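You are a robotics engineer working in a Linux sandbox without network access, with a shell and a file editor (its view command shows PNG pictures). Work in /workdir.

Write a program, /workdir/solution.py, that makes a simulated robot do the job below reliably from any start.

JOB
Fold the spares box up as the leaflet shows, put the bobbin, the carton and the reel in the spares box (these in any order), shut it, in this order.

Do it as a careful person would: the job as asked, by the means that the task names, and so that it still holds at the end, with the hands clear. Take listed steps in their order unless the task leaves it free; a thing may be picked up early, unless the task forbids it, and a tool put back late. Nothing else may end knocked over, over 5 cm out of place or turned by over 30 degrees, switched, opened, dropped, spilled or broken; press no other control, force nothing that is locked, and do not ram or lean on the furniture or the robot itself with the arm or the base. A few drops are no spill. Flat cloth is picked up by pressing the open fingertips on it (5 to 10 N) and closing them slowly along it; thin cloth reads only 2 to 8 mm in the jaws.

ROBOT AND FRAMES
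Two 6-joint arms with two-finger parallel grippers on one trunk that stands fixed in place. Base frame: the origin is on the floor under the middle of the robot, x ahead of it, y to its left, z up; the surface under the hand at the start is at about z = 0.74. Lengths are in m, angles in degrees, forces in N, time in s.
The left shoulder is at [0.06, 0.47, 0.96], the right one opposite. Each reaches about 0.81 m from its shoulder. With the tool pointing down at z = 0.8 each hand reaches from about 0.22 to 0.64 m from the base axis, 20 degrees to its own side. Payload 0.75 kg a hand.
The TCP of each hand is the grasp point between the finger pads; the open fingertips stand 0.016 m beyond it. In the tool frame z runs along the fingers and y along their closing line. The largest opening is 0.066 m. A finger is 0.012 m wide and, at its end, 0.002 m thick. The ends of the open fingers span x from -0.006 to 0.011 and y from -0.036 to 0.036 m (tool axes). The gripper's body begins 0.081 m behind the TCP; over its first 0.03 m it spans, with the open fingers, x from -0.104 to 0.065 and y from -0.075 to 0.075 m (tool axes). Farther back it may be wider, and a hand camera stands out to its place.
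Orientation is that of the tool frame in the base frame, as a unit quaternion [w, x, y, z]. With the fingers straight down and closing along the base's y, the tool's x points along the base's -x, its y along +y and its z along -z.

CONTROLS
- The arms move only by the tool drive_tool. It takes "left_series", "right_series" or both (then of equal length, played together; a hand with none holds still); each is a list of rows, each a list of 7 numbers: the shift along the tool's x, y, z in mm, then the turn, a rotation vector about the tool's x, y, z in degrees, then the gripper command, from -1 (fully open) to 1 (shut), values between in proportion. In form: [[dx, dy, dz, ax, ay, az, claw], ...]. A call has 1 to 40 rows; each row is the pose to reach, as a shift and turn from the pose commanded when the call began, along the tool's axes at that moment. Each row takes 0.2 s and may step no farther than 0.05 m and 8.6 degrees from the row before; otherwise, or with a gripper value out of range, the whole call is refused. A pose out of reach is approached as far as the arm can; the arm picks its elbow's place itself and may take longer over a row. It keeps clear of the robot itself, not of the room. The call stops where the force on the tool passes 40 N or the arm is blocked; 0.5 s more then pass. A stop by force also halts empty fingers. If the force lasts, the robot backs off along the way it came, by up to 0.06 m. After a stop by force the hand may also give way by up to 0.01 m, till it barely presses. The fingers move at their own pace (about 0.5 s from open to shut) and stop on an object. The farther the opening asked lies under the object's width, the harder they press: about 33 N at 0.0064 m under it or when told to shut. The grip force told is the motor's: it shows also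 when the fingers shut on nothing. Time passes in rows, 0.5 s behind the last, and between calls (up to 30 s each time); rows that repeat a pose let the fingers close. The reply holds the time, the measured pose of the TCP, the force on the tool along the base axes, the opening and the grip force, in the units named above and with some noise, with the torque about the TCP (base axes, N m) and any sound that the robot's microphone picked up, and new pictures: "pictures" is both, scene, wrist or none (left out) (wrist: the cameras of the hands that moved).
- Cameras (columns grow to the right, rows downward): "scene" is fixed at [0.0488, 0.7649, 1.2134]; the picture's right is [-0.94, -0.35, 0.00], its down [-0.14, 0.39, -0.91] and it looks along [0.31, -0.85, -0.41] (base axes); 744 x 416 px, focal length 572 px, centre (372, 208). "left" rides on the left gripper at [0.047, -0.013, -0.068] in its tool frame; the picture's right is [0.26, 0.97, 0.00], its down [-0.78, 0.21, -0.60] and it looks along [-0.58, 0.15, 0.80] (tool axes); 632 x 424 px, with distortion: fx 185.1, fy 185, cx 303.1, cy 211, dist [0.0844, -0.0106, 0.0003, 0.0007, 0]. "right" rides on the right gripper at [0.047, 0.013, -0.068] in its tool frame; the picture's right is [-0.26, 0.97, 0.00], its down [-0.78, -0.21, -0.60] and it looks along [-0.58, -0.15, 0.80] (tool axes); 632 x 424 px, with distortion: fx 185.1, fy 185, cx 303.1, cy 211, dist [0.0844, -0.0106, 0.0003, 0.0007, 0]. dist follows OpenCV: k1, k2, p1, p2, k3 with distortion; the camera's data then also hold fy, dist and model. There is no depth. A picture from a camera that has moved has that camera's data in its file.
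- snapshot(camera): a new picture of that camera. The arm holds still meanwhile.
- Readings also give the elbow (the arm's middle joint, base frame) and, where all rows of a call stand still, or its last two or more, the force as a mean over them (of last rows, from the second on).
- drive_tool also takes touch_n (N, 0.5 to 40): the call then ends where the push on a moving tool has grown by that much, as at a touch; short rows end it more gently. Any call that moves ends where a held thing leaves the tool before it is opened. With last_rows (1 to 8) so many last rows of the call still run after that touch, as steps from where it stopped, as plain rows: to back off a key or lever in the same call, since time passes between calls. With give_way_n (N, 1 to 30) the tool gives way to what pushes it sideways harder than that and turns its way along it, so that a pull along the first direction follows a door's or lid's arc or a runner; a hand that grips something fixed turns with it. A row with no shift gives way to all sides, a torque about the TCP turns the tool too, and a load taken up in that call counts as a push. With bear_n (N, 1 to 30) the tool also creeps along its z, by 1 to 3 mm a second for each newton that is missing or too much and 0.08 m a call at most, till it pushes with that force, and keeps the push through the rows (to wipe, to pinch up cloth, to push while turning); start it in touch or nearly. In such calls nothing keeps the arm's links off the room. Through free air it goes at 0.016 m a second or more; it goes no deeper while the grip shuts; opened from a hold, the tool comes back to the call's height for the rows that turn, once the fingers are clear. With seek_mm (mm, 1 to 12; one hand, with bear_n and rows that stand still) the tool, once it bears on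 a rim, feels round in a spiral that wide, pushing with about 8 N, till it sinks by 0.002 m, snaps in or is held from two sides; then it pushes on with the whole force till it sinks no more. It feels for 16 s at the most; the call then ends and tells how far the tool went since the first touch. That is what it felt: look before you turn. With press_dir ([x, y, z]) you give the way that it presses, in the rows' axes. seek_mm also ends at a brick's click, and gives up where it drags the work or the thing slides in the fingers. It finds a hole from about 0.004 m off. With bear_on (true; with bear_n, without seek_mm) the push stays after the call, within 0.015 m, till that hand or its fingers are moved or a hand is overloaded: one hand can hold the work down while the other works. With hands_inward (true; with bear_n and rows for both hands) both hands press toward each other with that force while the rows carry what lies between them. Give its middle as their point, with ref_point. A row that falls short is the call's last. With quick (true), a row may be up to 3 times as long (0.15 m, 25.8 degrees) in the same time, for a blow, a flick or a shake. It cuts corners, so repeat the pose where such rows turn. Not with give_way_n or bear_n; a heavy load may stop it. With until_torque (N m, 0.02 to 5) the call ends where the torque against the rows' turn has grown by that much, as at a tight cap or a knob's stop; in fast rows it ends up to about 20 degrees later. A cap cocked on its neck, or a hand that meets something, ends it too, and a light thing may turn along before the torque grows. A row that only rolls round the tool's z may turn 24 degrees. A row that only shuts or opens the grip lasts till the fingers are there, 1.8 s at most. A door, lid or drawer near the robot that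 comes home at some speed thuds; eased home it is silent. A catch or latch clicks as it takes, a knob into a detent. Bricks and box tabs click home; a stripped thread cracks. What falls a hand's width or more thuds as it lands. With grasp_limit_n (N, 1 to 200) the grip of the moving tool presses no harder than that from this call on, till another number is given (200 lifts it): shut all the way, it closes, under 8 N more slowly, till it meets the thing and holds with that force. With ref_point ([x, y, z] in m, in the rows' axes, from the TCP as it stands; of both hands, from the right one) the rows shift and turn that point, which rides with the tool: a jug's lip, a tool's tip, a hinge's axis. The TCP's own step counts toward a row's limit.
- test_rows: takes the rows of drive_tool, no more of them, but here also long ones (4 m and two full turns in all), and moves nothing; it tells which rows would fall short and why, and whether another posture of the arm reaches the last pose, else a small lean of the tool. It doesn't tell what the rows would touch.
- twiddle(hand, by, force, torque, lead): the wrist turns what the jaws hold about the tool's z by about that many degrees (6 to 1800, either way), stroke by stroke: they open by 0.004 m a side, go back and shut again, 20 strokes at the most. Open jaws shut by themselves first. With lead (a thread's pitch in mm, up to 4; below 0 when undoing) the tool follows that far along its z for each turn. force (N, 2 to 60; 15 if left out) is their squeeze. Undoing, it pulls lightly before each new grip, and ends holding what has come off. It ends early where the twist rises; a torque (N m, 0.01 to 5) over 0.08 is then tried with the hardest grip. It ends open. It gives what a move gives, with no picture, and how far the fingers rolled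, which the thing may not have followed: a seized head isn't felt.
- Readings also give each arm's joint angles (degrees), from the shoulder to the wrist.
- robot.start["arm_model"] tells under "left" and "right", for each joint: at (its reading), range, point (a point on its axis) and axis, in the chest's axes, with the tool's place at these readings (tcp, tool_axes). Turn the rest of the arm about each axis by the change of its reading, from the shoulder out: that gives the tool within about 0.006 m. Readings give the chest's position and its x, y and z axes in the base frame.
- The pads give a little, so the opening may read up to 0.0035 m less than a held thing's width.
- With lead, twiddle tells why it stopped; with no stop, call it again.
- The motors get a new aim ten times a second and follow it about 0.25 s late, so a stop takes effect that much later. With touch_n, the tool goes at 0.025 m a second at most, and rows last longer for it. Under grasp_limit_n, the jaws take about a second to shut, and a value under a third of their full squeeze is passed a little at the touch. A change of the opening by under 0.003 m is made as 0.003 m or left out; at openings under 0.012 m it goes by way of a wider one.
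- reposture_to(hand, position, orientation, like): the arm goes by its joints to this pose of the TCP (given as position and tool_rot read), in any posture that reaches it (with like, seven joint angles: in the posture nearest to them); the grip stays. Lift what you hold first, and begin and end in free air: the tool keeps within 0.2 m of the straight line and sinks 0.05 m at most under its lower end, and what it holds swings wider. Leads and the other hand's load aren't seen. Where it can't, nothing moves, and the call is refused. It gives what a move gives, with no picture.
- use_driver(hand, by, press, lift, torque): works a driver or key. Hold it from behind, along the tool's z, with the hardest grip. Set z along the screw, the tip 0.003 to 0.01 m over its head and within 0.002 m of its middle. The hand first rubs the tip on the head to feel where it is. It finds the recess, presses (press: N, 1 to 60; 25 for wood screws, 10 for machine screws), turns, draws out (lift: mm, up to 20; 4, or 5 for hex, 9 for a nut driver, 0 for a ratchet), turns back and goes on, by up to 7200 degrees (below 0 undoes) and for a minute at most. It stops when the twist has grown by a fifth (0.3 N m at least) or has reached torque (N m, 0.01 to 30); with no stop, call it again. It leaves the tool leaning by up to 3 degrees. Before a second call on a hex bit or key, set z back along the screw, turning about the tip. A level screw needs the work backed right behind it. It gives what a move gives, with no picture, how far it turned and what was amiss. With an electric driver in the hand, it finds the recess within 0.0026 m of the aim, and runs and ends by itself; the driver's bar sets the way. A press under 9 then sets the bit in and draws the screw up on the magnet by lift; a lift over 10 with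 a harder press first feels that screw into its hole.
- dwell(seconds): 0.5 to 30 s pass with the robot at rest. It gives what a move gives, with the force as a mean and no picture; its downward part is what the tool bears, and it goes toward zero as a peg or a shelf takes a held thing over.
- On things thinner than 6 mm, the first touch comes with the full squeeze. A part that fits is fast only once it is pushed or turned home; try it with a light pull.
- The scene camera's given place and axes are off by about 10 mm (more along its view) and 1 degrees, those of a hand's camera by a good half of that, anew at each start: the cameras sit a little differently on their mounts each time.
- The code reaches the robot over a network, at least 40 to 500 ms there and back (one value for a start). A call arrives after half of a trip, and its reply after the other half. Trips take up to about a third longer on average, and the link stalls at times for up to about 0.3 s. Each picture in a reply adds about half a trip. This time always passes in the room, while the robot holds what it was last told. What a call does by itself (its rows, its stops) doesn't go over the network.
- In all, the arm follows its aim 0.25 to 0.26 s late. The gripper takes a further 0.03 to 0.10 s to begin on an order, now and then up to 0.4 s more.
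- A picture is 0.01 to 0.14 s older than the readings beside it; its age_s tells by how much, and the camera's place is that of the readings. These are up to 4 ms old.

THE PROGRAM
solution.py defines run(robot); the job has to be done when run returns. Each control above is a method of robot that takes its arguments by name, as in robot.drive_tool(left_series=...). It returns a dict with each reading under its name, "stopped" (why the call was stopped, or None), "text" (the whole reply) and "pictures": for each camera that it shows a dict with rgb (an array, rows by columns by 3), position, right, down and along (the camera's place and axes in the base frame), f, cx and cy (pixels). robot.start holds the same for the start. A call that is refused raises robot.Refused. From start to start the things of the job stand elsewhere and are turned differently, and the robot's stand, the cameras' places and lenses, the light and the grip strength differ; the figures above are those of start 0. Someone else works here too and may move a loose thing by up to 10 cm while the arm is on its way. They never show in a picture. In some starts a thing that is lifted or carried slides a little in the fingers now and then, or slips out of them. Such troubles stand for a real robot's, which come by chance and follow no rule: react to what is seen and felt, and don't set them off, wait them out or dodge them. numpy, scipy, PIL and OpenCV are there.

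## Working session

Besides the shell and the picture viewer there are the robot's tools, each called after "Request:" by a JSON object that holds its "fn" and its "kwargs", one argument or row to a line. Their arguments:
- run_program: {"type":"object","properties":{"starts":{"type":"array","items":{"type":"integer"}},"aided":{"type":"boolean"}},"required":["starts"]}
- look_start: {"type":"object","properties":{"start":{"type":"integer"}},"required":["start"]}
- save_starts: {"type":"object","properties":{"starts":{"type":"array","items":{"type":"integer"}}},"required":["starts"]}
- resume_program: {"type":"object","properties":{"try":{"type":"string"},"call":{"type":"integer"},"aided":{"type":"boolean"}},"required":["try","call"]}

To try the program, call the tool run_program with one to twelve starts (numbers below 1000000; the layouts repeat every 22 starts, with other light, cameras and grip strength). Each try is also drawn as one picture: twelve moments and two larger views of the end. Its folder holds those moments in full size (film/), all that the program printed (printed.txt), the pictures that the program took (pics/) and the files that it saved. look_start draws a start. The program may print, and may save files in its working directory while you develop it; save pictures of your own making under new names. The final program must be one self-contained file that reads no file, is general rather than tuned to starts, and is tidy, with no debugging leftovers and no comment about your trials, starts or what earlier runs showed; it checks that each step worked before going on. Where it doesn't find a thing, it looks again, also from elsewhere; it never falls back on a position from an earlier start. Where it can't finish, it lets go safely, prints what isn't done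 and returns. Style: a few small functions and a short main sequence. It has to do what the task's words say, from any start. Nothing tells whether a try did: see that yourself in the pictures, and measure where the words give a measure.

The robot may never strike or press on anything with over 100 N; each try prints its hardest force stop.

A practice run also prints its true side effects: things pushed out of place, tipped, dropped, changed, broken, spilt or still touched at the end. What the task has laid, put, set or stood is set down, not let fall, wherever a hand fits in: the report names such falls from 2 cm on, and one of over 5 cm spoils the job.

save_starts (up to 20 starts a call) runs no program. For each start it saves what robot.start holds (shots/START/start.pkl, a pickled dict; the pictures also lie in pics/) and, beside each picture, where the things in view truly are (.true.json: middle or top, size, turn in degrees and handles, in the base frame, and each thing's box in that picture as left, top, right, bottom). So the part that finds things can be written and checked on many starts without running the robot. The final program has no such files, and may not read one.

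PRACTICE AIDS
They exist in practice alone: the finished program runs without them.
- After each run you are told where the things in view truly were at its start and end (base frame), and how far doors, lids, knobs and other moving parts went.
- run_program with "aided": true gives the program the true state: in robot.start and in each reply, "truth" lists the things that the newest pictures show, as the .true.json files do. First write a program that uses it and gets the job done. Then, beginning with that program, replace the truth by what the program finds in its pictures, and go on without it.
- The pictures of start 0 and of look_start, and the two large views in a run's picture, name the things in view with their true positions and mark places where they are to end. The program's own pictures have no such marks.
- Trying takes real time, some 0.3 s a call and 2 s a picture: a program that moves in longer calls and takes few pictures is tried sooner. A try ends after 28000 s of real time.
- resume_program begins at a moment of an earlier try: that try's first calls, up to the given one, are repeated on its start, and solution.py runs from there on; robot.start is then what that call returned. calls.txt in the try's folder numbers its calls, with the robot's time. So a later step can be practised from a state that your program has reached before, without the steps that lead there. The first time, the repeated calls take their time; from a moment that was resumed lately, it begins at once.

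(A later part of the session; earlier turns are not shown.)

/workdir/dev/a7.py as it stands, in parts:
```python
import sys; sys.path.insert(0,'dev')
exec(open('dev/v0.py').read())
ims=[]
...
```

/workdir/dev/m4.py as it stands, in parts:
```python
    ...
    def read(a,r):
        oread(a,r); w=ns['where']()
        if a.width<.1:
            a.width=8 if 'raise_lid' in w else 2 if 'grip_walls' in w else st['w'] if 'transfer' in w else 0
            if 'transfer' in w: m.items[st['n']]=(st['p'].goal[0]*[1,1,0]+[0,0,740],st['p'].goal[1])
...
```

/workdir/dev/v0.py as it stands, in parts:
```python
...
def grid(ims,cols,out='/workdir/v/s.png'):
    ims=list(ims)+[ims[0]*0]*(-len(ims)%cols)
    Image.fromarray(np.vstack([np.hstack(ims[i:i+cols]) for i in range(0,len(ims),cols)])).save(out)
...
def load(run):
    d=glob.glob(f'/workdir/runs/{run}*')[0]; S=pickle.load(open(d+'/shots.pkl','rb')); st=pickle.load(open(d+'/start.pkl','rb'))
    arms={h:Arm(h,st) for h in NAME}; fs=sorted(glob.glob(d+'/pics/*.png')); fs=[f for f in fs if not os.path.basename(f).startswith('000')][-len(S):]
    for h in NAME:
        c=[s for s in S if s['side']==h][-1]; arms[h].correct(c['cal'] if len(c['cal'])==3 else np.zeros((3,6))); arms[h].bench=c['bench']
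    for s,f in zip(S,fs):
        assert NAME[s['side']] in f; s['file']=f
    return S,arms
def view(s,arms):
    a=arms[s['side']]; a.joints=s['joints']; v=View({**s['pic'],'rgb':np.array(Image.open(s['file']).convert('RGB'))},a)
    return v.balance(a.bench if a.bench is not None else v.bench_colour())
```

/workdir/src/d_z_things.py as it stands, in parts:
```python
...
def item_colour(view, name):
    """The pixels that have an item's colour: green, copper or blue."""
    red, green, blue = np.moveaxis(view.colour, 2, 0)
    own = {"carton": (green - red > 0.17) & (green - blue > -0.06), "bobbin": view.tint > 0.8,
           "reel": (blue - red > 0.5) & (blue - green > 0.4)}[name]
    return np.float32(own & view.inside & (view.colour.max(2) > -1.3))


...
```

Request:
{"fn": "run_program", "kwargs": {
  "starts": [1,3,9,11,16,13],
  "aided": true
}}

```text
start 1: the program ran to its end; ended at 711 s after 377 calls; force stops 0; side effects: none; picture: runs/047_start1/film.png
truly, at the start (base frame, m): spares box middle [0.328, -0.018, 0.741], turned -109.0 degrees; bobbin middle [0.329, 0.17, 0.749], turned 24.0 degrees; spares box inside top [0.33, -0.019, 0.743], turned -109.0 degrees; carton middle [0.521, 0.118, 0.748], turned -159.0 degrees; reel middle [0.379, -0.206, 0.749], turned -42.0 degrees; spares box left side middle [0.36, 0.075, 0.741], turned to -0.0 degrees (shut 90.0, open 0.0); spares box left front ear middle [0.273, 0.105, 0.741], turned to -0.0 degrees (shut 90.0, open 0.0); spares box left back ear middle [0.444, 0.046, 0.741], turned to 0.0 degrees (shut 90.0, open 0.0); spares box right side middle [0.296, -0.112, 0.741], turned to -0.0 degrees (shut 90.0, open 0.0); spares box right back ear middle [0.38, -0.141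, 0.741], turned to 0.0 degrees (shut 90.0, open 0.0); spares box back wall middle [0.413, -0.047, 0.741], turned to -0.0 degrees (shut 90.0, open 0.0); spares box right front ear middle [0.209, -0.082, 0.741], turned to -0.0 degrees (shut 90.0, open 0.0); spares box right lid wing middle [0.466, -0.159, 0.741], turned to 0.0 degrees (shut 90.0, open 0.0); spares box front wall middle [0.244, 0.01, 0.741], turned to -0.0 degrees (shut 90.0, open 0.0); spares box wall top middle [0.219, 0.019, 0.741], turned to -0.0 degrees (shut 90.0, open 0.0); spares box lid middle [0.492, -0.075, 0.741], turned to -0.0 degrees (shut 90.0, open 0.0)
truly, at the end (base frame, m): spares box inside top [0.361, 0.027, 0.743], turned -88.0 degrees; spares box right lid wing middle [0.366, -0.042, 0.769], turned to 99.8 degrees (shut 90.0, open 0.0); spares box right side middle [0.362, -0.049, 0.764], turned to 89.9 degrees (shut 90.0, open 0.0); spares box left side middle [0.356, 0.104, 0.764], turned to 89.6 degrees (shut 90.0, open 0.0); spares box left lid wing middle [0.361, 0.096, 0.769], turned to 100.3 degrees (shut 90.0, open 0.0); spares box lid middle [0.366, 0.027, 0.785], turned to 93.9 degrees (shut 90.0, open 0.0); spares box wall top middle [0.295, 0.025, 0.787], turned to 85.9 degrees (shut 90.0, open 0.0); spares box back wall middle [0.427, 0.03, 0.764], turned to 87.3 degrees (shut 90.0, open 0.0); spares box lid flap middle [0.304, 0.025, 0.766], turned to 85.7 degrees (shut 90.0, open 0.0); spares box inner wall middle [0.299, 0.025, 0.765], turned to 93.1 degrees (shut 90.0, open 0.0); spares box front wall middle [0.292, 0.025, 0.764], turned to 89.4 degrees (shut 90.0, open 0.0); box leaflet middle [0.728, 0.016, 0.873], turned -87.0 degrees
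truly, parts that move: spares box left side turns from 90 (shut) to 0 (open) degrees: -0 at the start, -0 to 137.6 on the way, 89.6 at the end; spares box left front ear turns from 90 (shut) to 0 (open) degrees: -0 at the start, -6.6 to 153 on the way, 89.6 at the end; spares box left back ear turns from 90 (shut) to 0 (open) degrees: 0 at the start, -6.6 to 154 on the way, 89.4 at the end; spares box right side turns from 90 (shut) to 0 (open) degrees: -0 at the start, -0 to 137.5 on the way, 89.9 at the end; spares box right back ear turns from 90 (shut) to 0 (open) degrees: 0 at the start, -6.3 to 149.8 on the way, 89.4 at the end; spares box back wall turns from 90 (shut) to 0 (open) degrees: -0 at the start, -2.7 to 90.6 on the way, 87.3 at the end; spares box right front ear turns from 90 (shut) to 0 (open) degrees: -0 at the start, -6.3 to 151.4 on the way, 89.6 at the end; spares box right lid wing turns from 90 (shut) to 0 (open) degrees: 0 at the start, 0 to 172 on the way, 99.8 at the end
Went wrong: set_aside bobbin: stopped in row 1 (left hand): the held thing left the tool; the commanded pose is now the measured one
Went wrong: pack bobbin: the bobbin is seen at a new place each time
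The box is folded, filled and shut.

start 3: the program ran to its end; ended at 760 s after 380 calls; force stops 0; side effects: bobbin was let fall 2 cm into its place; picture: runs/047_start3/film.png
truly, at the start (base frame, m): spares box middle [0.345, 0.043, 0.741], turned -108.0 degrees; bobbin middle [0.458, 0.176, 0.749], turned -7.0 degrees; spares box inside top [0.346, 0.043, 0.743], turned -108.0 degrees; carton middle [0.584, 0.186, 0.748], turned 76.0 degrees; reel middle [0.403, -0.158, 0.749], turned -66.0 degrees; spares box right side middle [0.315, -0.051, 0.741], turned to -0.0 degrees (shut 90.0, open 0.0); spares box right back ear middle [0.399, -0.078, 0.741], turned to 0.0 degrees (shut 90.0, open 0.0); spares box left side middle [0.375, 0.138, 0.741], turned to -0.0 degrees (shut 90.0, open 0.0); spares box left front ear middle [0.287, 0.165, 0.741], turned to -0.0 degrees (shut 90.0, open 0.0); spares box right front ear middle [0.227, -0.023, 0.741], turned to -0.0 degrees (shut 90.0, open 0.0); spares box left back ear middle [0.459, 0.111, 0.741], turned to 0.0 degrees (shut 90.0, open 0.0); spares box back wall middle [0.43, 0.016, 0.741], turned to -0.0 degrees (shut 90.0, open 0.0); spares box right lid wing middle [0.485, -0.095, 0.741], turned to 0.0 degrees (shut 90.0, open 0.0); spares box front wall middle [0.26, 0.07, 0.741], turned to -0.0 degrees (shut 90.0, open 0.0); spares box wall top middle [0.235, 0.078, 0.741], turned to -0.0 degrees (shut 90.0, open 0.0); spares box lid middle [0.51, -0.009, 0.741], turned to -0.0 degrees (shut 90.0, open 0.0)
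truly, at the end (base frame, m): spares box middle [0.358, 0.025, 0.741], turned -89.0 degrees; bobbin middle [0.494, 0.224, 0.749], turned -14.0 degrees; spares box inside top [0.359, 0.025, 0.743], turned -89.0 degrees; carton middle [0.385, 0.054, 0.751], turned 0.0 degrees; reel middle [0.403, -0.158, 0.749], turned -66.0 degrees; spares box right side middle [0.359, -0.052, 0.764], turned to 89.8 degrees (shut 90.0, open 0.0); spares box left side middle [0.356, 0.102, 0.764], turned to 89.1 degrees (shut 90.0, open 0.0); spares box right lid wing middle [0.47, -0.042, 0.84], turned to 100.0 degrees (shut 90.0, open 0.0); spares box left lid wing middle [0.466, 0.097, 0.84], turned to 100.1 degrees (shut 90.0, open 0.0); spares box right back ear middle [0.421, -0.025, 0.764], turned to 91.8 degrees (shut 90.0, open 0.0); spares box left back ear middle [0.419, 0.078, 0.764], turned to 91.6 degrees (shut 90.0, open 0.0); spares box wall top middle [0.294, 0.024, 0.787], turned to 85.1 degrees (shut 90.0, open 0.0); spares box lid middle [0.482, 0.028, 0.83], turned to 15.9 degrees (shut 90.0, open 0.0); spares box inner wall middle [0.298, 0.024, 0.765], turned to 93.9 degrees (shut 90.0, open 0.0); spares box back wall middle [0.439, 0.027, 0.758], turned to 47.9 degrees (shut 90.0, open 0.0); spares box front wall middle [0.291, 0.023, 0.764], turned to 89.4 degrees (shut 90.0, open 0.0)
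truly, parts that move: spares box right side turns from 90 (shut) to 0 (open) degrees: -0 at the start, -0.1 to 136.1 on the way, 89.8 at the end; spares box right back ear turns from 90 (shut) to 0 (open) degrees: 0 at the start, -3.4 to 154.6 on the way, 91.8 at the end; spares box left side turns from 90 (shut) to 0 (open) degrees: -0 at the start, -0 to 136.4 on the way, 89.1 at the end; spares box left front ear turns from 90 (shut) to 0 (open) degrees: -0 at the start, -4 to 150.8 on the way, 89.6 at the end; spares box right front ear turns from 90 (shut) to 0 (open) degrees: -0 at the start, -3.4 to 154.1 on the way, 89.6 at the end; spares box left back ear turns from 90 (shut) to 0 (open) degrees: 0 at the start, -4 to 154.2 on the way, 91.6 at the end; spares box back wall turns from 90 (shut) to 0 (open) degrees: -0 at the start, -1.4 to 90.7 on the way, 47.9 at the end; spares box right lid wing turns from 90 (shut) to 0 (open) degrees: 0 at the start, 0 to 172 on the way, 100 at the end
Went wrong: pack bobbin: there is no clear way for the bobbin
Went wrong: pack bobbin: there is no clear way for the bobbin
Went wrong: pack bobbin: there is no clear way for the bobbin
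Went wrong: pack bobbin: there is no clear way for the bobbin
Went wrong: pack bobbin: there is no clear way for the bobbin
Went wrong: pack bobbin: stopped in row 1 (left hand): the held thing left the tool; the commanded pose is now the measured one
Not done: putting the items in, shutting the box (pack bobbin: stopped in row 1 (left hand): the held thing left the tool; the commanded pose is now the measured one)

start 9: the program ran to its end; ended at 756 s after 383 calls; force stops 0; side effects: none; picture: runs/047_start9/film.png
truly, at the start (base frame, m): spares box middle [0.32, -0.061, 0.741], turned -105.0 degrees; bobbin middle [0.414, 0.096, 0.749], turned -72.0 degrees; spares box inside top [0.322, -0.062, 0.743], turned -105.0 degrees; carton middle [0.553, 0.052, 0.748], turned -173.0 degrees; reel middle [0.284, -0.242, 0.749], turned 171.0 degrees; spares box left side middle [0.346, 0.034, 0.741], turned to -0.0 degrees (shut 90.0, open 0.0); spares box right back ear middle [0.38, -0.18, 0.741], turned to 0.0 degrees (shut 90.0, open 0.0); spares box left front ear middle [0.257, 0.058, 0.741], turned to -0.0 degrees (shut 90.0, open 0.0); spares box left back ear middle [0.432, 0.011, 0.741], turned to 0.0 degrees (shut 90.0, open 0.0); spares box right side middle [0.294, -0.157, 0.741], turned to -0.0 degrees (shut 90.0, open 0.0); spares box right lid wing middle [0.467, -0.193, 0.741], turned to 0.0 degrees (shut 90.0, open 0.0); spares box back wall middle [0.406, -0.085, 0.741], turned to -0.0 degrees (shut 90.0, open 0.0); spares box front wall middle [0.234, -0.038, 0.741], turned to -0.0 degrees (shut 90.0, open 0.0); spares box wall top middle [0.209, -0.031, 0.741], turned to -0.0 degrees (shut 90.0, open 0.0); spares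 box lid middle [0.487, -0.107, 0.741], turned to -0.0 degrees (shut 90.0, open 0.0); spares box right front ear middle [0.206, -0.133, 0.741], turned to -0.0 degrees (shut 90.0, open 0.0)
truly, at the end (base frame, m): spares box middle [0.358, -0.036, 0.741], turned -93.0 degrees; bobbin middle [0.395, 0.146, 0.749], turned -89.0 degrees; spares box inside top [0.36, -0.036, 0.743], turned -93.0 degrees; carton middle [0.388, -0.014, 0.751], turned 176.0 degrees; reel middle [0.284, -0.242, 0.749], turned 171.0 degrees; spares box right side middle [0.355, -0.113, 0.764], turned to 89.5 degrees (shut 90.0, open 0.0); spares box left side middle [0.362, 0.04, 0.764], turned to 89.5 degrees (shut 90.0, open 0.0); spares box right lid wing middle [0.465, -0.111, 0.84], turned to 100.0 degrees (shut 90.0, open 0.0); spares box left lid wing middle [0.472, 0.027, 0.84], turned to 99.9 degrees (shut 90.0, open 0.0); spares box right back ear middle [0.419, -0.09, 0.764], turned to 90.8 degrees (shut 90.0, open 0.0); spares box left back ear middle [0.423, 0.012, 0.764], turned to 91.7 degrees (shut 90.0, open 0.0); spares box wall top middle [0.295, -0.033, 0.787], turned to 87.3 degrees (shut 90.0, open 0.0); spares box lid middle [0.482, -0.042, 0.83], turned to 17.1 degrees (shut 90.0, open 0.0); spares box inner wall middle [0.299, -0.033, 0.765], turned to 91.8 degrees (shut 90.0, open 0.0); spares box back wall middle [0.44, -0.04, 0.758], turned to 47.1 degrees (shut 90.0, open 0.0); spares box front wall middle [0.292, -0.033, 0.764], turned to 89.3 degrees (shut 90.0, open 0.0)
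truly, parts that move: spares box left side turns from 90 (shut) to 0 (open) degrees: -0 at the start, -0 to 136.4 on the way, 89.5 at the end; spares box right back ear turns from 90 (shut) to 0 (open) degrees: 0 at the start, -5.4 to 152.8 on the way, 90.8 at the end; spares box left front ear turns from 90 (shut) to 0 (open) degrees: -0 at the start, -4.1 to 155 on the way, 89.6 at the end; spares box left back ear turns from 90 (shut) to 0 (open) degrees: 0 at the start, -4 to 154.4 on the way, 91.7 at the end; spares box right side turns from 90 (shut) to 0 (open) degrees: -0 at the start, -0.1 to 137.1 on the way, 89.5 at the end; spares box right lid wing turns from 90 (shut) to 0 (open) degrees: 0 at the start, 0 to 172 on the way, 100 at the end; spares box back wall turns from 90 (shut) to 0 (open) degrees: -0 at the start, -2 to 90.7 on the way, 47.1 at the end; spares box front wall turns from 90 (shut) to 0 (open) degrees: -0 at the start, -0 to 90.7 on the way, 89.3 at the end
Went wrong: pack bobbin: there is no clear way for the bobbin
Went wrong: pack bobbin: there is no clear way for the bobbin
Went wrong: pack bobbin: there is no clear way for the bobbin
Went wrong: pack bobbin: there is no clear way for the bobbin
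Went wrong: pack bobbin: there is no clear way for the bobbin
Went wrong: pack bobbin: there is no clear way for the bobbin
Not done: putting the items in, shutting the box (pack bobbin: there is no clear way for the bobbin)

start 11: the program ran to its end; ended at 119 s after 90 calls; force stops 0; side effects: none; picture: runs/047_start11/film.png
truly, at the start (base frame, m): spares box middle [0.362, -0.086, 0.741], turned -106.0 degrees; bobbin middle [0.611, 0.12, 0.749], turned -8.0 degrees; spares box inside top [0.364, -0.086, 0.743], turned -106.0 degrees; carton middle [0.432, 0.134, 0.748], turned -72.0 degrees; reel middle [0.436, -0.312, 0.749], turned 69.0 degrees; spares box left front ear middle [0.301, 0.034, 0.741], turned to -0.0 degrees (shut 90.0, open 0.0); spares box left side middle [0.39, 0.009, 0.741], turned to -0.0 degrees (shut 90.0, open 0.0); spares box right side middle [0.335, -0.181, 0.741], turned to -0.0 degrees (shut 90.0, open 0.0); spares box right front ear middle [0.247, -0.156, 0.741], turned to -0.0 degrees (shut 90.0, open 0.0); spares box front wall middle [0.277, -0.061, 0.741], turned to -0.0 degrees (shut 90.0, open 0.0); spares box wall top middle [0.252, -0.054, 0.741], turned to -0.0 degrees (shut 90.0, open 0.0); spares box inner wall middle [0.227, -0.047, 0.741], turned to 0.0 degrees (shut 90.0, open 0.0); spares box left back ear middle [0.475, -0.015, 0.741], turned to 0.0 degrees (shut 90.0, open 0.0); spares box right back ear middle [0.421, -0.205, 0.741], turned to 0.0 degrees (shut 90.0, open 0.0); spares box back wall middle [0.448, -0.11, 0.741], turned to -0.0 degrees (shut 90.0, open 0.0); spares box right lid wing middle [0.507, -0.219, 0.741], turned to 0.0 degrees (shut 90.0, open 0.0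)
truly, at the end (base frame, m): spares box middle [0.362, -0.086, 0.741], turned -106.0 degrees; bobbin middle [0.479, 0.149, 0.749], turned -1.0 degrees; spares box inside top [0.364, -0.086, 0.743], turned -106.0 degrees; carton middle [0.386, 0.148, 0.748], turned 1.0 degrees; reel middle [0.436, -0.312, 0.749], turned 69.0 degrees; spares box left side middle [0.39, 0.009, 0.741], turned to -0.0 degrees (shut 90.0, open 0.0); spares box right side middle [0.335, -0.181, 0.741], turned to -0.0 degrees (shut 90.0, open 0.0); spares box left back ear middle [0.475, -0.015, 0.741], turned to 0.0 degrees (shut 90.0, open 0.0); spares box right back ear middle [0.421, -0.205, 0.741], turned to 0.0 degrees (shut 90.0, open 0.0); spares box left front ear middle [0.301, 0.034, 0.741], turned to -0.0 degrees (shut 90.0, open 0.0); spares box right front ear middle [0.247, -0.156, 0.741], turned to -0.0 degrees (shut 90.0, open 0.0); spares box back wall middle [0.448, -0.11, 0.741], turned to -0.0 degrees (shut 90.0, open 0.0); spares box left lid wing middle [0.556, -0.049, 0.741], turned to 0.0 degrees (shut 90.0, open 0.0); spares box front wall middle [0.277, -0.061, 0.741], turned to -0.0 degrees (shut 90.0, open 0.0); spares box right lid wing middle [0.507, -0.219, 0.741], turned to 0.0 degrees (shut 90.0, open 0.0); spares box wall top middle [0.252, -0.054, 0.741], turned to -0.0 degrees (shut 90.0, open 0.0)
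truly, parts that move: spares box left front ear turns from 90 (shut) to 0 (open) degrees: -0 at the start, -0 to -0 on the way, -0 at the end; spares box left side turns from 90 (shut) to 0 (open) degrees: -0 at the start, -0 to -0 on the way, -0 at the end; spares box right side turns from 90 (shut) to 0 (open) degrees: -0 at the start, -0 to -0 on the way, -0 at the end; spares box right front ear turns from 90 (shut) to 0 (open) degrees: -0 at the start, -0 to -0 on the way, -0 at the end; spares box front wall turns from 90 (shut) to 0 (open) degrees: -0 at the start, -0 to -0 on the way, -0 at the end; spares box wall top turns from 90 (shut) to 0 (open) degrees: -0 at the start, -0 to -0 on the way, -0 at the end; spares box inner wall turns from 90 (shut) to 0 (open) degrees: 0 at the start, 0 to 0 on the way, 0 at the end; spares box left back ear turns from 90 (shut) to 0 (open) degrees: 0 at the start, 0 to 0 on the way, 0 at the end
Went wrong: slide_out: a path is out of the left arm's reach
Went wrong: slide_out: a path is out of the left arm's reach
Went wrong: slide_out: a path is out of the left arm's reach
Went wrong: slide_out: a path is out of the left arm's reach
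Went wrong: slide_out: a path is out of the left arm's reach
Not done: folding the box, putting the items in, shutting the box (slide_out: a path is out of the left arm's reach)

start 16: the program ran to its end; ended at 750 s after 424 calls; force stops 0; side effects: none; picture: runs/047_start16/film.png
truly, at the start (base frame, m): spares box middle [0.339, -0.063, 0.741], turned -86.0 degrees; bobbin middle [0.278, 0.089, 0.749], turned 62.0 degrees; spares box inside top [0.34, -0.063, 0.743], turned -86.0 degrees; carton middle [0.462, 0.125, 0.748], turned 110.0 degrees; reel middle [0.524, -0.244, 0.749], turned 94.0 degrees; spares box left side middle [0.332, 0.036, 0.741], turned to -0.0 degrees (shut 90.0, open 0.0); spares box right side middle [0.345, -0.162, 0.741], turned to -0.0 degrees (shut 90.0, open 0.0); spares box right front ear middle [0.253, -0.168, 0.741], turned to -0.0 degrees (shut 90.0, open 0.0); spares box left back ear middle [0.421, 0.042, 0.741], turned to 0.0 degrees (shut 90.0, open 0.0); spares box left front ear middle [0.241, 0.03, 0.741], turned to -0.0 degrees (shut 90.0, open 0.0); spares box front wall middle [0.25, -0.069, 0.741], turned to -0.0 degrees (shut 90.0, open 0.0); spares box right back ear middle [0.434, -0.156, 0.741], turned to 0.0 degrees (shut 90.0, open 0.0); spares box wall top middle [0.224, -0.07, 0.741], turned to -0.0 degrees (shut 90.0, open 0.0); spares box back wall middle [0.428, -0.057, 0.741], turned to -0.0 degrees (shut 90.0, open 0.0); spares box inner wall middle [0.198, -0.072, 0.741], turned to 0.0 degrees (shut 90.0, open 0.0); spares box left lid wing middle [0.508, 0.037, 0.741], turned to 0.0 degrees (shut 90.0, open 0.0)
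truly, at the end (base frame, m): spares box inside top [0.363, -0.037, 0.743], turned -93.0 degrees; spares box left side middle [0.365, 0.039, 0.764], turned to 90.0 degrees (shut 90.0, open 0.0); spares box left lid wing middle [0.37, 0.032, 0.767], turned to 99.8 degrees (shut 90.0, open 0.0); spares box right side middle [0.358, -0.114, 0.764], turned to 90.3 degrees (shut 90.0, open 0.0); spares box right lid wing middle [0.364, -0.107, 0.767], turned to 99.7 degrees (shut 90.0, open 0.0); spares box lid middle [0.369, -0.038, 0.783], turned to 95.6 degrees (shut 90.0, open 0.0); spares box wall top middle [0.298, -0.034, 0.787], turned to 86.5 degrees (shut 90.0, open 0.0); spares box back wall middle [0.429, -0.04, 0.764], turned to 87.5 degrees (shut 90.0, open 0.0); spares box lid flap middle [0.307, -0.035, 0.762], turned to 84.0 degrees (shut 90.0, open 0.0); spares box inner wall middle [0.302, -0.035, 0.765], turned to 92.6 degrees (shut 90.0, open 0.0); spares box front wall middle [0.295, -0.034, 0.764], turned to 89.4 degrees (shut 90.0, open 0.0); box leaflet middle [0.724, -0.049, 0.873], turned -92.0 degrees
truly, parts that move: spares box left side turns from 90 (shut) to 0 (open) degrees: -0 at the start, -0 to 140.4 on the way, 90 at the end; spares box right side turns from 90 (shut) to 0 (open) degrees: -0 at the start, -0 to 136.8 on the way, 90.3 at the end; spares box right front ear turns from 90 (shut) to 0 (open) degrees: -0 at the start, -4.8 to 153.6 on the way, 89.6 at the end; spares box left back ear turns from 90 (shut) to 0 (open) degrees: 0 at the start, -12.5 to 155.2 on the way, 89.4 at the end; spares box left front ear turns from 90 (shut) to 0 (open) degrees: -0 at the start, -12.5 to 151.8 on the way, 89.6 at the end; spares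 box front wall turns from 90 (shut) to 0 (open) degrees: -0 at the start, -0 to 90.6 on the way, 89.4 at the end; spares box right back ear turns from 90 (shut) to 0 (open) degrees: 0 at the start, -4.8 to 152.1 on the way, 89.4 at the end; spares box wall top turns from 90 (shut) to 0 (open) degrees: -0 at the start, -0 to 98 on the way, 86.5 at the end
Went wrong: pack bobbin: there is no clear way for the bobbin
Went wrong: pack bobbin: the bobbin is seen at a new place each time
Went wrong: pack bobbin: there is no clear way for the bobbin
The box is folded, filled and shut.

start 13: the program ran to its end; ended at 684 s after 360 calls; force stops 0; side effects: none; picture: runs/047_start13/film.png
truly, at the start (base frame, m): spares box middle [0.355, -0.084, 0.741], turned -96.0 degrees; bobbin middle [0.438, 0.123, 0.749], turned 13.0 degrees; spares box inside top [0.357, -0.084, 0.743], turned -96.0 degrees; carton middle [0.515, 0.136, 0.748], turned -115.0 degrees; reel middle [0.342, -0.312, 0.749], turned -130.0 degrees; spares box right side middle [0.345, -0.183, 0.741], turned to -0.0 degrees (shut 90.0, open 0.0); spares box right back ear middle [0.433, -0.192, 0.741], turned to 0.0 degrees (shut 90.0, open 0.0); spares box right front ear middle [0.253, -0.173, 0.741], turned to -0.0 degrees (shut 90.0, open 0.0); spares box left side middle [0.365, 0.015, 0.741], turned to -0.0 degrees (shut 90.0, open 0.0); spares box back wall middle [0.444, -0.093, 0.741], turned to -0.0 degrees (shut 90.0, open 0.0); spares box left front ear middle [0.274, 0.024, 0.741], turned to -0.0 degrees (shut 90.0, open 0.0); spares box right lid wing middle [0.521, -0.19, 0.741], turned to 0.0 degrees (shut 90.0, open 0.0); spares box front wall middle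 [0.266, -0.075, 0.741], turned to -0.0 degrees (shut 90.0, open 0.0); spares box left back ear middle [0.453, 0.005, 0.741], turned to 0.0 degrees (shut 90.0, open 0.0); spares box wall top middle [0.24, -0.072, 0.741], turned to -0.0 degrees (shut 90.0, open 0.0); spares box lid middle [0.527, -0.102, 0.741], turned to -0.0 degrees (shut 90.0, open 0.0)
truly, at the end (base frame, m): spares box inside top [0.365, -0.035, 0.743], turned -93.0 degrees; spares box left lid wing middle [0.372, 0.034, 0.769], turned to 98.8 degrees (shut 90.0, open 0.0); spares box left side middle [0.367, 0.041, 0.764], turned to 90.5 degrees (shut 90.0, open 0.0); spares box right lid wing middle [0.365, -0.104, 0.769], turned to 99.9 degrees (shut 90.0, open 0.0); spares box right side middle [0.36, -0.112, 0.764], turned to 89.6 degrees (shut 90.0, open 0.0); spares box lid middle [0.371, -0.035, 0.785], turned to 93.7 degrees (shut 90.0, open 0.0); spares box wall top middle [0.3, -0.032, 0.787], turned to 85.4 degrees (shut 90.0, open 0.0); spares box lid flap middle [0.308, -0.032, 0.766], turned to 85.9 degrees (shut 90.0, open 0.0); spares box back wall middle [0.431, -0.038, 0.764], turned to 87.3 degrees (shut 90.0, open 0.0); spares box inner wall middle [0.304, -0.032, 0.765], turned to 93.7 degrees (shut 90.0, open 0.0); spares box front wall middle [0.297, -0.032, 0.764], turned to 89.4 degrees (shut 90.0, open 0.0); box leaflet middle [0.729, -0.08, 0.873], turned -90.0 degrees
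truly, parts that move: spares box right side turns from 90 (shut) to 0 (open) degrees: -0 at the start, -0 to 138.5 on the way, 89.6 at the end; spares box right back ear turns from 90 (shut) to 0 (open) degrees: 0 at the start, -8.4 to 153 on the way, 89.4 at the end; spares box right front ear turns from 90 (shut) to 0 (open) degrees: -0 at the start, -8.4 to 152.7 on the way, 89.6 at the end; spares box left side turns from 90 (shut) to 0 (open) degrees: -0 at the start, -0 to 136.3 on the way, 90.5 at the end; spares box back wall turns from 90 (shut) to 0 (open) degrees: -0 at the start, -1 to 90.7 on the way, 87.3 at the end; spares box left front ear turns from 90 (shut) to 0 (open) degrees: -0 at the start, -3.8 to 153.5 on the way, 89.6 at the end; spares box right lid wing turns from 90 (shut) to 0 (open) degrees: 0 at the start, 0 to 172 on the way, 99.9 at the end; spares box front wall turns from 90 (shut) to 0 (open) degrees: -0 at the start, -0 to 90.6 on the way, 89.4 at the end
The box is folded, filled and shut.
```

```bash
cd /workdir; for d in runs/047*; do echo "# $d"; grep -h 'PRINT\|^lane\|stopped' $d/log.txt | grep -v 'held thing' | cut -c1-200; done
```

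```text
# runs/047_start1
lane 25.0 edge 288.0 gauge [-1.9 -2.  -0.3] items {'carton': '522 120', 'bobbin': '333 168', 'reel': '382 -205'}
PRINT Went wrong: pack bobbin: the bobbin is seen at a new place each time
PRINT The box is folded, filled and shut.
# runs/047_start11
lane -32.0 edge 188.0 gauge [-11.7   0.1   0.3] items {'carton': '445 134', 'bobbin': '628 117', 'reel': '452 -320'}
PRINT Went wrong: slide_out: a path is out of the left arm's reach
PRINT Went wrong: slide_out: a path is out of the left arm's reach
PRINT Went wrong: slide_out: a path is out of the left arm's reach
PRINT Went wrong: slide_out: a path is out of the left arm's reach
PRINT Went wrong: slide_out: a path is out of the left arm's reach
PRINT Not done: folding the box, putting the items in, shutting the box (slide_out: a path is out of the left arm's reach)
# runs/047_start13
lane -36.0 edge 184.0 gauge [ 2.3  3.1 -0.2] items {'carton': '512 133', 'bobbin': '437 127', 'reel': '339 -320'}
PRINT The box is folded, filled and shut.
# runs/047_start16
lane -32.0 edge 188.0 gauge [-4.5  0.   0.3] items {'carton': '468 124', 'bobbin': '148 -36', 'reel': '536 -248'}
PRINT Went wrong: pack bobbin: there is no clear way for the bobbin
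PRINT Went wrong: pack bobbin: the bobbin is seen at a new place each time
PRINT Went wrong: pack bobbin: there is no clear way for the bobbin
PRINT The box is folded, filled and shut.
# runs/047_start3
lane 25.0 edge 288.0 gauge [-4.4 -3.5 -0.5] items {'carton': '588 192', 'bobbin': '462 181', 'reel': '412 -156'}
PRINT Went wrong: pack bobbin: there is no clear way for the bobbin
PRINT Went wrong: pack bobbin: there is no clear way for the bobbin
PRINT Went wrong: pack bobbin: there is no clear way for the bobbin
PRINT Went wrong: pack bobbin: there is no clear way for the bobbin
PRINT Went wrong: pack bobbin: there is no clear way for the bobbin
# runs/047_start9
lane -32.0 edge 188.0 gauge [-3.3  0.3 -0. ] items {'carton': '557 51', 'bobbin': '418 94', 'reel': '286 -242'}
PRINT Went wrong: pack bobbin: there is no clear way for the bobbin
PRINT Went wrong: pack bobbin: there is no clear way for the bobbin
PRINT Went wrong: pack bobbin: there is no clear way for the bobbin
PRINT Went wrong: pack bobbin: there is no clear way for the bobbin
PRINT Went wrong: pack bobbin: there is no clear way for the bobbin
PRINT Went wrong: pack bobbin: there is no clear way for the bobbin
PRINT Not done: putting the items in, shutting the box (pack bobbin: there is no clear way for the bobbin)
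```

```bash
cd /workdir && for s in 1 3; do echo "## $s"; sed -n '/== pack carton/,/== shut/p' runs/047_start$s/log.txt | cut -c1-170 | grep -v 'fly<' | head -75; done
```

```text
## 1
== pack carton (resume at 284) spot 361 30 2
287 t533 approach<transfer l:e[-1 1 0]F[-1 1 2]w65.5  
  item carton n1 err[-1 -1 -0]
289 t534 settle<transfer l:e[2 -1 1]F[-4 4 2]w65.5  
290 t537 transfer<pack l:e[1 -1 0]F[-2 0 1]w28.9 carton=(423,216,749,-180,0) 
291 t538 transfer<pack l:e[-1 1 -1]F[-2 1 -4]w28.9 carton=(421,218,780,-180,0) 
292 t542 transfer<pack l:e[-2 0 -2]F[-4 7 1]w28.9 carton=(383,54,804,-178,3) 
293 t544 transfer<pack l:e[-3 2 -3]F[1 -2 2]w28.9 carton=(382,56,755,-178,3) 
294 t544 transfer<pack l:e[-2 1 4]F[-4 4 14]w28.9 carton=(383,55,751,-178,0) 
295 t545 transfer<pack l:e[-3 3 -5]F[-1 -1 0]w40.9  
296 t547 transfer<pack l:e[-2 -1 -3]F[-1 2 -4]w40.9  
  item bobbin n2 err[-125 97 85]
  see [373] d[0 0 0] err[-0.6  0.5 -0.1] 
  plan bobbin 401 307 tilt0 gy-180 way1 -> 333 55 2 3s
== pack bobbin (resume at 299) spot 361 30 2
302 t563 approach<transfer l:e[0 1 0]F[2 -2 3]w65.0  
  item bobbin n1 err[-2 1 46]
304 t565 approach<transfer l:e[1 0 2]F[-1 2 -3]w65.0  
  plan bobbin 524 211 tilt-12 gy-180 way1 -> 333 55 2 5s
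306 t573 approach<transfer l:e[-2 -1 -1]F[2 0 2]w65.0  
  item bobbin n1 err[-4 -1 -2]
308 t575 approach<transfer l:e[0 1 -5]F[-2 0 -4]w65.0  
  plan bobbin 522 209 tilt0 gy-180 way1 -> 333 55 2 5s
310 t582 approach<transfer l:e[-2 0 0]F[2 0 3]w65.0  
  item bobbin n1 err[-2 -6 -88]
312 t584 approach<transfer l:e[-2 0 -3]F[-1 1 -4]w65.0  
PRINT Went wrong: pack bobbin: the bobbin is seen at a new place each time
  item bobbin n2 err[-126 97 82]
  see [355] d[0 0 0] err[-0.7  0.5 -0.2] 
  plan bobbin 400 307 tilt0 gy-180 way1 -> 333 55 2 6s
318 t602 approach<transfer l:e[-1 1 0]F[2 -1 3]w65.0  
  item bobbin n1 err[-7 -11 46]
320 t603 approach<transfer l:e[1 1 2]F[0 0 -4]w65.0  
  plan bobbin 519 199 tilt-12 gy-180 way1 -> 333 55 2 6s
322 t611 approach<transfer l:e[1 -3 -1]F[2 -1 2]w65.0  
  item bobbin n1 err[-4 -1 -2]
324 t613 approach<transfer l:e[0 0 -5]F[-2 0 -3]w65.0  
  plan bobbin 522 210 tilt0 gy-180 way1 -> 333 55 2 5s
326 t620 approach<transfer l:e[-2 -1 0]F[2 -2 2]w65.0  
  item bobbin n1 err[-6 -1 0]
328 t622 settle<transfer l:e[-2 -1 -1]F[3 -1 2]w65.0  
329 t624 transfer<pack l:e[-1 -1 -3]F[-4 3 4]w27.0  
330 t626 transfer<pack l:e[-2 0 -5]F[0 0 -4]w27.0 bobbin=(523,205,779,-2,0) 
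331 t630 transfer<pack l:e[2 -1 1]F[-5 7 0]w27.0 bobbin=(339,52,814,2,1) 
332 t632 transfer<pack l:e[1 0 1]F[2 -2 2]w27.0 bobbin=(338,53,766,2,1) 
333 t632 transfer<pack l:e[0 2 -2]F[1 -1 4]w27.0 bobbin=(337,55,752,2,1) 
334 t634 transfer<pack l:e[0 2 -4]F[0 0 0]w39.0  
335 t635 transfer<pack l:e[2 0 0]F[-1 1 -4]w39.0  
  item bobbin n2 err[1 -3 89]
  see [360] d[0 0 0] err[-0.7  0.5 -0.2] 
  plan reel 382 -208 tilt0 gy-65 way1 -> 362 4 2 6s
== pack reel (resume at 338) spot 361 30 2
341 t651 approach<transfer r:e[-1 0 2]F[2 1 3]w65.9  
  item reel n1 err[1 2 0]
343 t653 settle<transfer r:e[-4 -1 -1]F[-5 -4 2]w65.9  
344 t656 transfer<pack r:e[-2 1 -1]F[-4 -3 2]w34.6  
345 t657 transfer<pack r:e[-1 1 1]F[-2 -1 -3]w34.6 reel=(379,-204,783,-42,0) 
346 t660 transfer<pack r:e[2 -1 1]F[-6 -10 1]w34.6 reel=(361,-1,812,-40,0) 
347 t662 transfer<pack r:e[2 1 2]F[0 2 2]w34.6 reel=(361,1,765,-40,0) 
348 t663 transfer<pack r:e[2 0 0]F[-2 -3 8]w34.6 reel=(360,-1,752,-40,0) 
349 t664 transfer<pack r:e[2 0 -2]F[3 5 1]w46.5  
350 t666 transfer<pack r:e[2 0 -3]F[-1 -2 -4]w46.5  
  item bobbin n2 err[1 -3 -88]
  see [357] d[0 0 0] err[-0.6  0.4 -0.1] 
== shut  (resume at 353) spot 361 30 2
## 3
== pack carton (resume at 303) spot 361 29 2
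306 t571 approach<transfer l:e[-1 -3 1]F[1 0 3]w66.0  
  item carton n1 err[-1 -1 1]
308 t572 settle<transfer l:e[-2 -3 1]F[0 -2 3]w66.0  
309 t576 transfer<pack l:e[-1 1 -1]F[0 -1 3]w29.0  
310 t577 transfer<pack l:e[-2 4 -4]F[0 1 -5]w30.0 carton=(396,237,778,60,1) 
311 t582 transfer<pack l:e[3 1 -1]F[-5 9 1]w29.0 carton=(385,53,810,1,0) 
312 t583 transfer<pack l:e[3 2 -2]F[3 -1 2]w29.0 carton=(385,54,761,1,1) 
313 t584 transfer<pack l:e[2 2 0]F[-1 1 10]w29.0 carton=(385,54,751,0,0) 
314 t586 transfer<pack l:e[2 3 -1]F[-3 5 1]w40.9  
315 t588 transfer<pack l:e[1 2 -8]F[0 1 -4]w40.9  
  see [406] d[0 0 0] err[-0.5  0.1  0.2] 
  plan bobbin 508 221 tilt0 gy-180 way1 -> 334 53 2 6s
== pack bobbin (resume at 318) spot 361 28 2
321 t607 approach<transfer l:e[-1 1 -2]F[2 -2 2]w65.0  
  item bobbin n1 err[-7 1 1]
323 t609 approach<transfer l:e[0 1 -7]F[-2 0 -4]w65.0  
  plan bobbin 494 220 tilt0 gy-180 way1 -> 334 53 2 8s
325 t616 approach<transfer l:e[-1 -1 -2]F[2 -2 3]w65.0  
  item bobbin n1 err[-363 -256 37]
327 t618 approach<transfer l:e[-2 -1 -7]F[-2 2 -4]w65.0  
PRINT Went wrong: pack bobbin: there is no clear way for the bobbin
  see [403] d[0 0 0] err[-0.7 -0.1  0.3] 
  plan bobbin 508 220 tilt0 gy-180 way1 -> 333 53 2 4s
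333 t639 approach<transfer l:e[-1 1 -3]F[3 -1 3]w65.0  
  item bobbin n1 err[-364 -256 32]
335 t641 approach<transfer l:e[-1 2 -5]F[-1 1 -5]w65.0  
PRINT Went wrong: pack bobbin: there is no clear way for the bobbin
  see [408] d[0 0 0] err[-0.5  0.2  0.2] 
  plan bobbin 508 221 tilt0 gy-180 way1 -> 334 53 2 6s
341 t661 approach<transfer l:e[0 2 0]F[1 -1 3]w65.0  
  item bobbin n1 err[-364 -256 32]
343 t663 approach<transfer l:e[1 2 -4]F[0 0 -4]w65.0  
PRINT Went wrong: pack bobbin: there is no clear way for the bobbin
  see [405] d[0 0 0] err[-0.3  0.2  0.2] 
  plan bobbin 508 221 tilt0 gy-180 way1 -> 334 53 2 4s
349 t684 approach<transfer l:e[-1 0 -3]F[2 -1 3]w65.0  
  item bobbin n1 err[-364 -256 30]
351 t686 approach<transfer l:e[0 1 -6]F[-1 1 -4]w65.0  
PRINT Went wrong: pack bobbin: there is no clear way for the bobbin
  item bobbin n2 err[7 1 5]
  see [397] d[0 0 0] err[-0.1  0.1  0.2] 
  plan bobbin 508 221 tilt0 gy-180 way1 -> 334 53 2 4s
357 t706 approach<transfer l:e[-1 1 -2]F[1 -3 3]w65.0  
  item bobbin n1 err[-7 0 -1]
359 t708 approach<transfer l:e[0 2 -7]F[-2 1 -4]w65.0  
  plan bobbin 494 220 tilt0 gy-180 way1 -> 334 53 2 4s
361 t714 approach<transfer l:e[3 -1 -1]F[3 -1 3]w65.0  
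  item bobbin n1 err[-364 -253 32]
363 t716 approach<transfer l:e[2 -2 -6]F[-1 2 -4]w65.0  
PRINT Went wrong: pack bobbin: there is no clear way for the bobbin
  see [397] d[0 0 0] err[-0.3  0.4  0.1] 
  plan bobbin 508 221 tilt0 gy-180 way1 -> 334 54 2 4s
369 t737 approach<transfer l:e[0 1 -1]F[1 -1 3]w65.0  
  item bobbin n1 err[-7 1 -1]
371 t739 approach<transfer l:e[2 0 -6]F[-1 0 -5]w65.0  
  plan bobbin 494 220 tilt0 gy-180 way1 -> 334 54 2 4s
373 t745 approach<transfer l:e[-2 -1 -1]F[1 -1 2]w65.0  
  item bobbin n1 err[-7 0 1]
375 t747 settle<transfer l:e[-2 -1 -2]F[0 0 3]w65.0  
376 t750 transfer<pack l:e[-1 -1 -1]F[0 1 4]w27.0  
377 t751 transfer<pack l:e[-3 2 -6]F[1 0 -3]w28.3 bobbin=(494,218,765,1,2) 
378 t752 transfer<pack l:e[163 164 -31]F[2 0 0]w0.0 bobbin=(494,224,749,-14,0) stopped in row 1 (left hand): the held thing left the tool; the commanded pose is now the m
PRINT Went wrong: pack bobbin: stopped in row 1 (left hand): the held thing left the tool; the commanded pose is now the measured one
379 t754 let_go l:e[-1 -1 -4]F[-1 0 -4]w0.0  
PRINT Not done: putting the items in, shutting the box (pack bobbin: stopped in row 1 (left hand): the held thing left the tool; the commanded pose is now the measured on
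```

```bash
cd /workdir && grep -a -n 'set_aside bobbin' -A32 runs/047_start1/log.txt | cut -c1-170 | grep -v 'fly<' | head -42; echo; echo "## 16"; grep -a 'item bobbin\|plan \|== set_aside\|== pack\|PRINT' runs/047_start16/log.txt | cut -c1-150 | uniq | head -60; echo "## 9";  grep -a 'item \|plan \|== set_aside\|== pack\|PRINT' runs/047_start9/log.txt | cut -c1-150 | tail -22
```

```text
26:== set_aside bobbin (resume at 32) spot 330 -16 -19
29-35 t62 approach<transfer l:e[0 1 1]F[1 -1 3]w65.7  
30-  item bobbin n1 err[-3 0 -0]
31-37 t63 settle<transfer l:e[0 0 0]F[2 -1 3]w65.7  
32-38 t66 transfer<set_aside l:e[-1 0 -1]F[2 -2 10]w27.2  
33-39 t67 transfer<set_aside l:e[-1 0 -3]F[-2 1 -4]w27.2 bobbin=(328,172,779,24,0) 
34-40 t70 transfer<set_aside l:e[-1 -1 -1]F[-9 2 0]w27.2 bobbin=(520,216,780,-1,1) 
35-41 t71 transfer<set_aside l:e[3 0 3]F[1 0 6]w27.4 bobbin=(523,216,749,-1,0) 
36-42 t72 transfer<set_aside l:e[3 1 14]F[-1 0 3]w0.0 bobbin=(524,207,749,-1,0) stopped in row 1 (left hand): the held thing left the tool; the commanded pose is now the 
37:PRINT Went wrong: set_aside bobbin: stopped in row 1 (left hand): the held thing left the tool; the commanded pose is now the measured one
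38-43 t74 let_go l:e[0 1 -1]F[-2 1 -4]w0.0  
41-  item bobbin n2 err[2 -1 22]
42-  see [256] d[0 0 0] err[-0.3  0.3 -0. ] 
43-== slide_out  (resume at 47) spot 330 -16 -19
45-  see [173] d[1 0 0] err[ 0.4 -0.1  0.3] 
46-51 t82 slide_out l:e[-1 0 -1]F[-4 2 13]w0.0 r:e[-1 0 -1]F[1 2 20]w0.0  
47-52 t84 slide_out l:e[1 4 -1]F[6 -8 5]w0.0 r:e[1 3 0]F[-6 -11 16]w0.0 box[3 1 -1]  
50-  item reel n2 err[3 -16 0]
51-  see [257] d[2 1 -1] err[-0.8 -0.1  0.1] 
52-== fold_side 1 (resume at 56) spot 317 26 -1
54-  see [170] d[0 0 0] err[-1.2  0.3 -0.1] 
55-60 t93 pin<fold_side r:e[-2 0 0]F[-1 -6 26]w0.0  
57-  see [116] d[1 1 0] err[-1.4  0.1 -0. ] LS:1/0
58-63 t96 settle<lift_edge l:e[0 0 1]F[1 -1 2]w65.9  
59-64 t97 lift_edge<fold_side l:e[0 1 -1]F[-5 5 12]w65.9  
60-65 t98 lift_edge<fold_side l:e[1 -1 0]F[-4 17 4]w65.9  
61-66 t100 lift_edge<fold_side l:e[0 -6 3]F[-1 9 -2]w65.9 LS=48 
62-67 t102 lift_edge<fold_side l:e[2 1 -1]F[-1 1 -4]w65.9 LS=19 
64-  see [115] d[0 0 0] err[-1.   0.2  0.1] LS:18/19
66-71 t106 settle<lift_edge l:e[0 3 0]F[-4 2 2]w65.9  
67-72 t108 lift_edge<fold_side l:e[1 -3 2]F[-1 5 -4]w65.9 LS=66 
68-73 t110 fold_side l:e[1 -1 0]F[-4 7 5]w65.9 LS=134 
69-74 t125 wait<fold_side LS=138 LBE=-7 LFE=-7 

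## 16
  item bobbin n12 err[-130 -124 34]
  plan carton 468 124 tilt0 gy0 way0 -> 400 148 0 9s
== set_aside carton (resume at 18) spot 343 -63 3
  item bobbin n2 err[101 117 -72]
  item bobbin n2 err[92 96 19]
  item bobbin n2 err[93 96 19]
  item bobbin n2 err[82 98 21]
  item bobbin n2 err[85 101 21]
  item bobbin n2 err[87 97 21]
  item bobbin n2 err[44 100 12]
  item bobbin n2 err[44 97 17]
  item bobbin n2 err[43 98 19]
  item bobbin n2 err[44 98 17]
  item bobbin n2 err[-5 2 -85]
  plan bobbin 273 112 tilt0 gy0 way0 -> 496 148 0 3s
== set_aside bobbin (resume at 258) spot 372 -35 0
  item bobbin n1 err[6 -1 -89]
  item bobbin n2 err[0 2 -85]
  item bobbin n2 err[1 2 -85]
  item bobbin n2 err[0 1 -88]
  plan carton 400 147 tilt-12 gy0 way1 -> 392 -12 -2 2s
== pack carton (resume at 298) spot 364 -37 -2
  plan bobbin 483 152 tilt0 gy-180 way1 -> 339 -11 178 3s
== pack bobbin (resume at 313) spot 365 -38 -2
  item bobbin n1 err[-326 30 89]
PRINT Went wrong: pack bobbin: there is no clear way for the bobbin
  item bobbin n2 err[-53 124 46]
  plan bobbin 418 198 tilt0 gy0 way1 -> 339 -11 -2 3s
  item bobbin n1 err[-27 -11 -78]
  plan bobbin 444 63 tilt36 gy-90 way1 -> 346 -50 -32 2s
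  item bobbin n1 err[1 -2 0]
  plan bobbin 472 72 tilt24 gy0 way1 -> 346 -50 58 4s
  item bobbin n1 err[-7 0 -88]
PRINT Went wrong: pack bobbin: the bobbin is seen at a new place each time
  item bobbin n2 err[0 -2 -25]
  plan bobbin 471 72 tilt36 gy0 way0 -> 400 148 90 5s
  item bobbin n1 err[-2 -1 0]
  plan bobbin 470 72 tilt36 gy0 way0 -> 400 148 90 3s
  item bobbin n1 err[-1 3 -1]
  item bobbin n2 err[5 0 22]
  plan bobbin 406 150 tilt0 gy0 way1 -> 339 -11 -2 2s
  item bobbin n1 err[2 2 -3]
  plan bobbin 402 152 tilt0 gy0 way1 -> 339 -11 178 3s
  item bobbin n1 err[-244 -172 -3]
PRINT Went wrong: pack bobbin: there is no clear way for the bobbin
  plan bobbin 404 150 tilt0 gy0 way1 -> 339 -11 -2 3s
  item bobbin n1 err[2 2 -1]
  plan reel 538 -249 tilt-12 gy25 way1 -> 364 -73 -62 6s
== pack reel (resume at 385) spot 365 -38 -2
  item bobbin n2 err[58 212 85]
PRINT The box is folded, filled and shut.
## 9
  item bobbin n2 err[1 61 75]
  item reel n2 err[129 -236 0]
  plan bobbin 400 207 tilt0 gy0 way1 -> 335 -9 -3 3s
  item bobbin n1 err[5 -4 82]
  plan bobbin 404 142 tilt0 gy-180 way1 -> 335 -9 -3 4s
  item bobbin n1 err[-259 -278 -48]
PRINT Went wrong: pack bobbin: there is no clear way for the bobbin
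  item bobbin n2 err[6 62 67]
  item reel n2 err[131 -236 0]
  plan bobbin 404 208 tilt0 gy0 way1 -> 335 -9 -3 3s
  item bobbin n1 err[6 -7 72]
  plan bobbin 404 139 tilt0 gy-180 way1 -> 335 -9 -3 3s
  item bobbin n1 err[-258 -205 -45]
PRINT Went wrong: pack bobbin: there is no clear way for the bobbin
  item bobbin n2 err[1 61 74]
  item reel n2 err[127 -236 0]
  plan bobbin 399 206 tilt0 gy0 way1 -> 335 -9 -3 3s
  item bobbin n1 err[5 -3 87]
  plan bobbin 404 142 tilt0 gy-180 way1 -> 335 -9 -3 3s
  item bobbin n1 err[-253 -182 -59]
PRINT Went wrong: pack bobbin: there is no clear way for the bobbin
PRINT Not done: putting the items in, shutting the box (pack bobbin: there is no clear way for the bobbin)
```

```bash
cd /workdir && cat > dev/a8.py <<'P'
import sys; sys.path.insert(0,'dev')
exec(open('dev/v0.py').read())
ims=[]
for a in sys.argv[1:]:
    run,n=a.split(':'); S,arms=load(run); s=[s for s in S if s['n']==int(n)][0]; v=view(s,arms)
    im=np.uint8(np.clip(np.exp(v.log)-8,0,255)).copy(); m=item_colour(v,'bobbin')>0; im2=im.copy(); im2[m]=(255,0,255)
    cv2.putText(im,a,(2,14),0,.5,(255,255,0)); ims+=[im,im2]
grid(ims,2)
P
python3 dev/a8.py 047_start3:326 047_start3:374 047_start1:298 
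```

```text
(no output)
```

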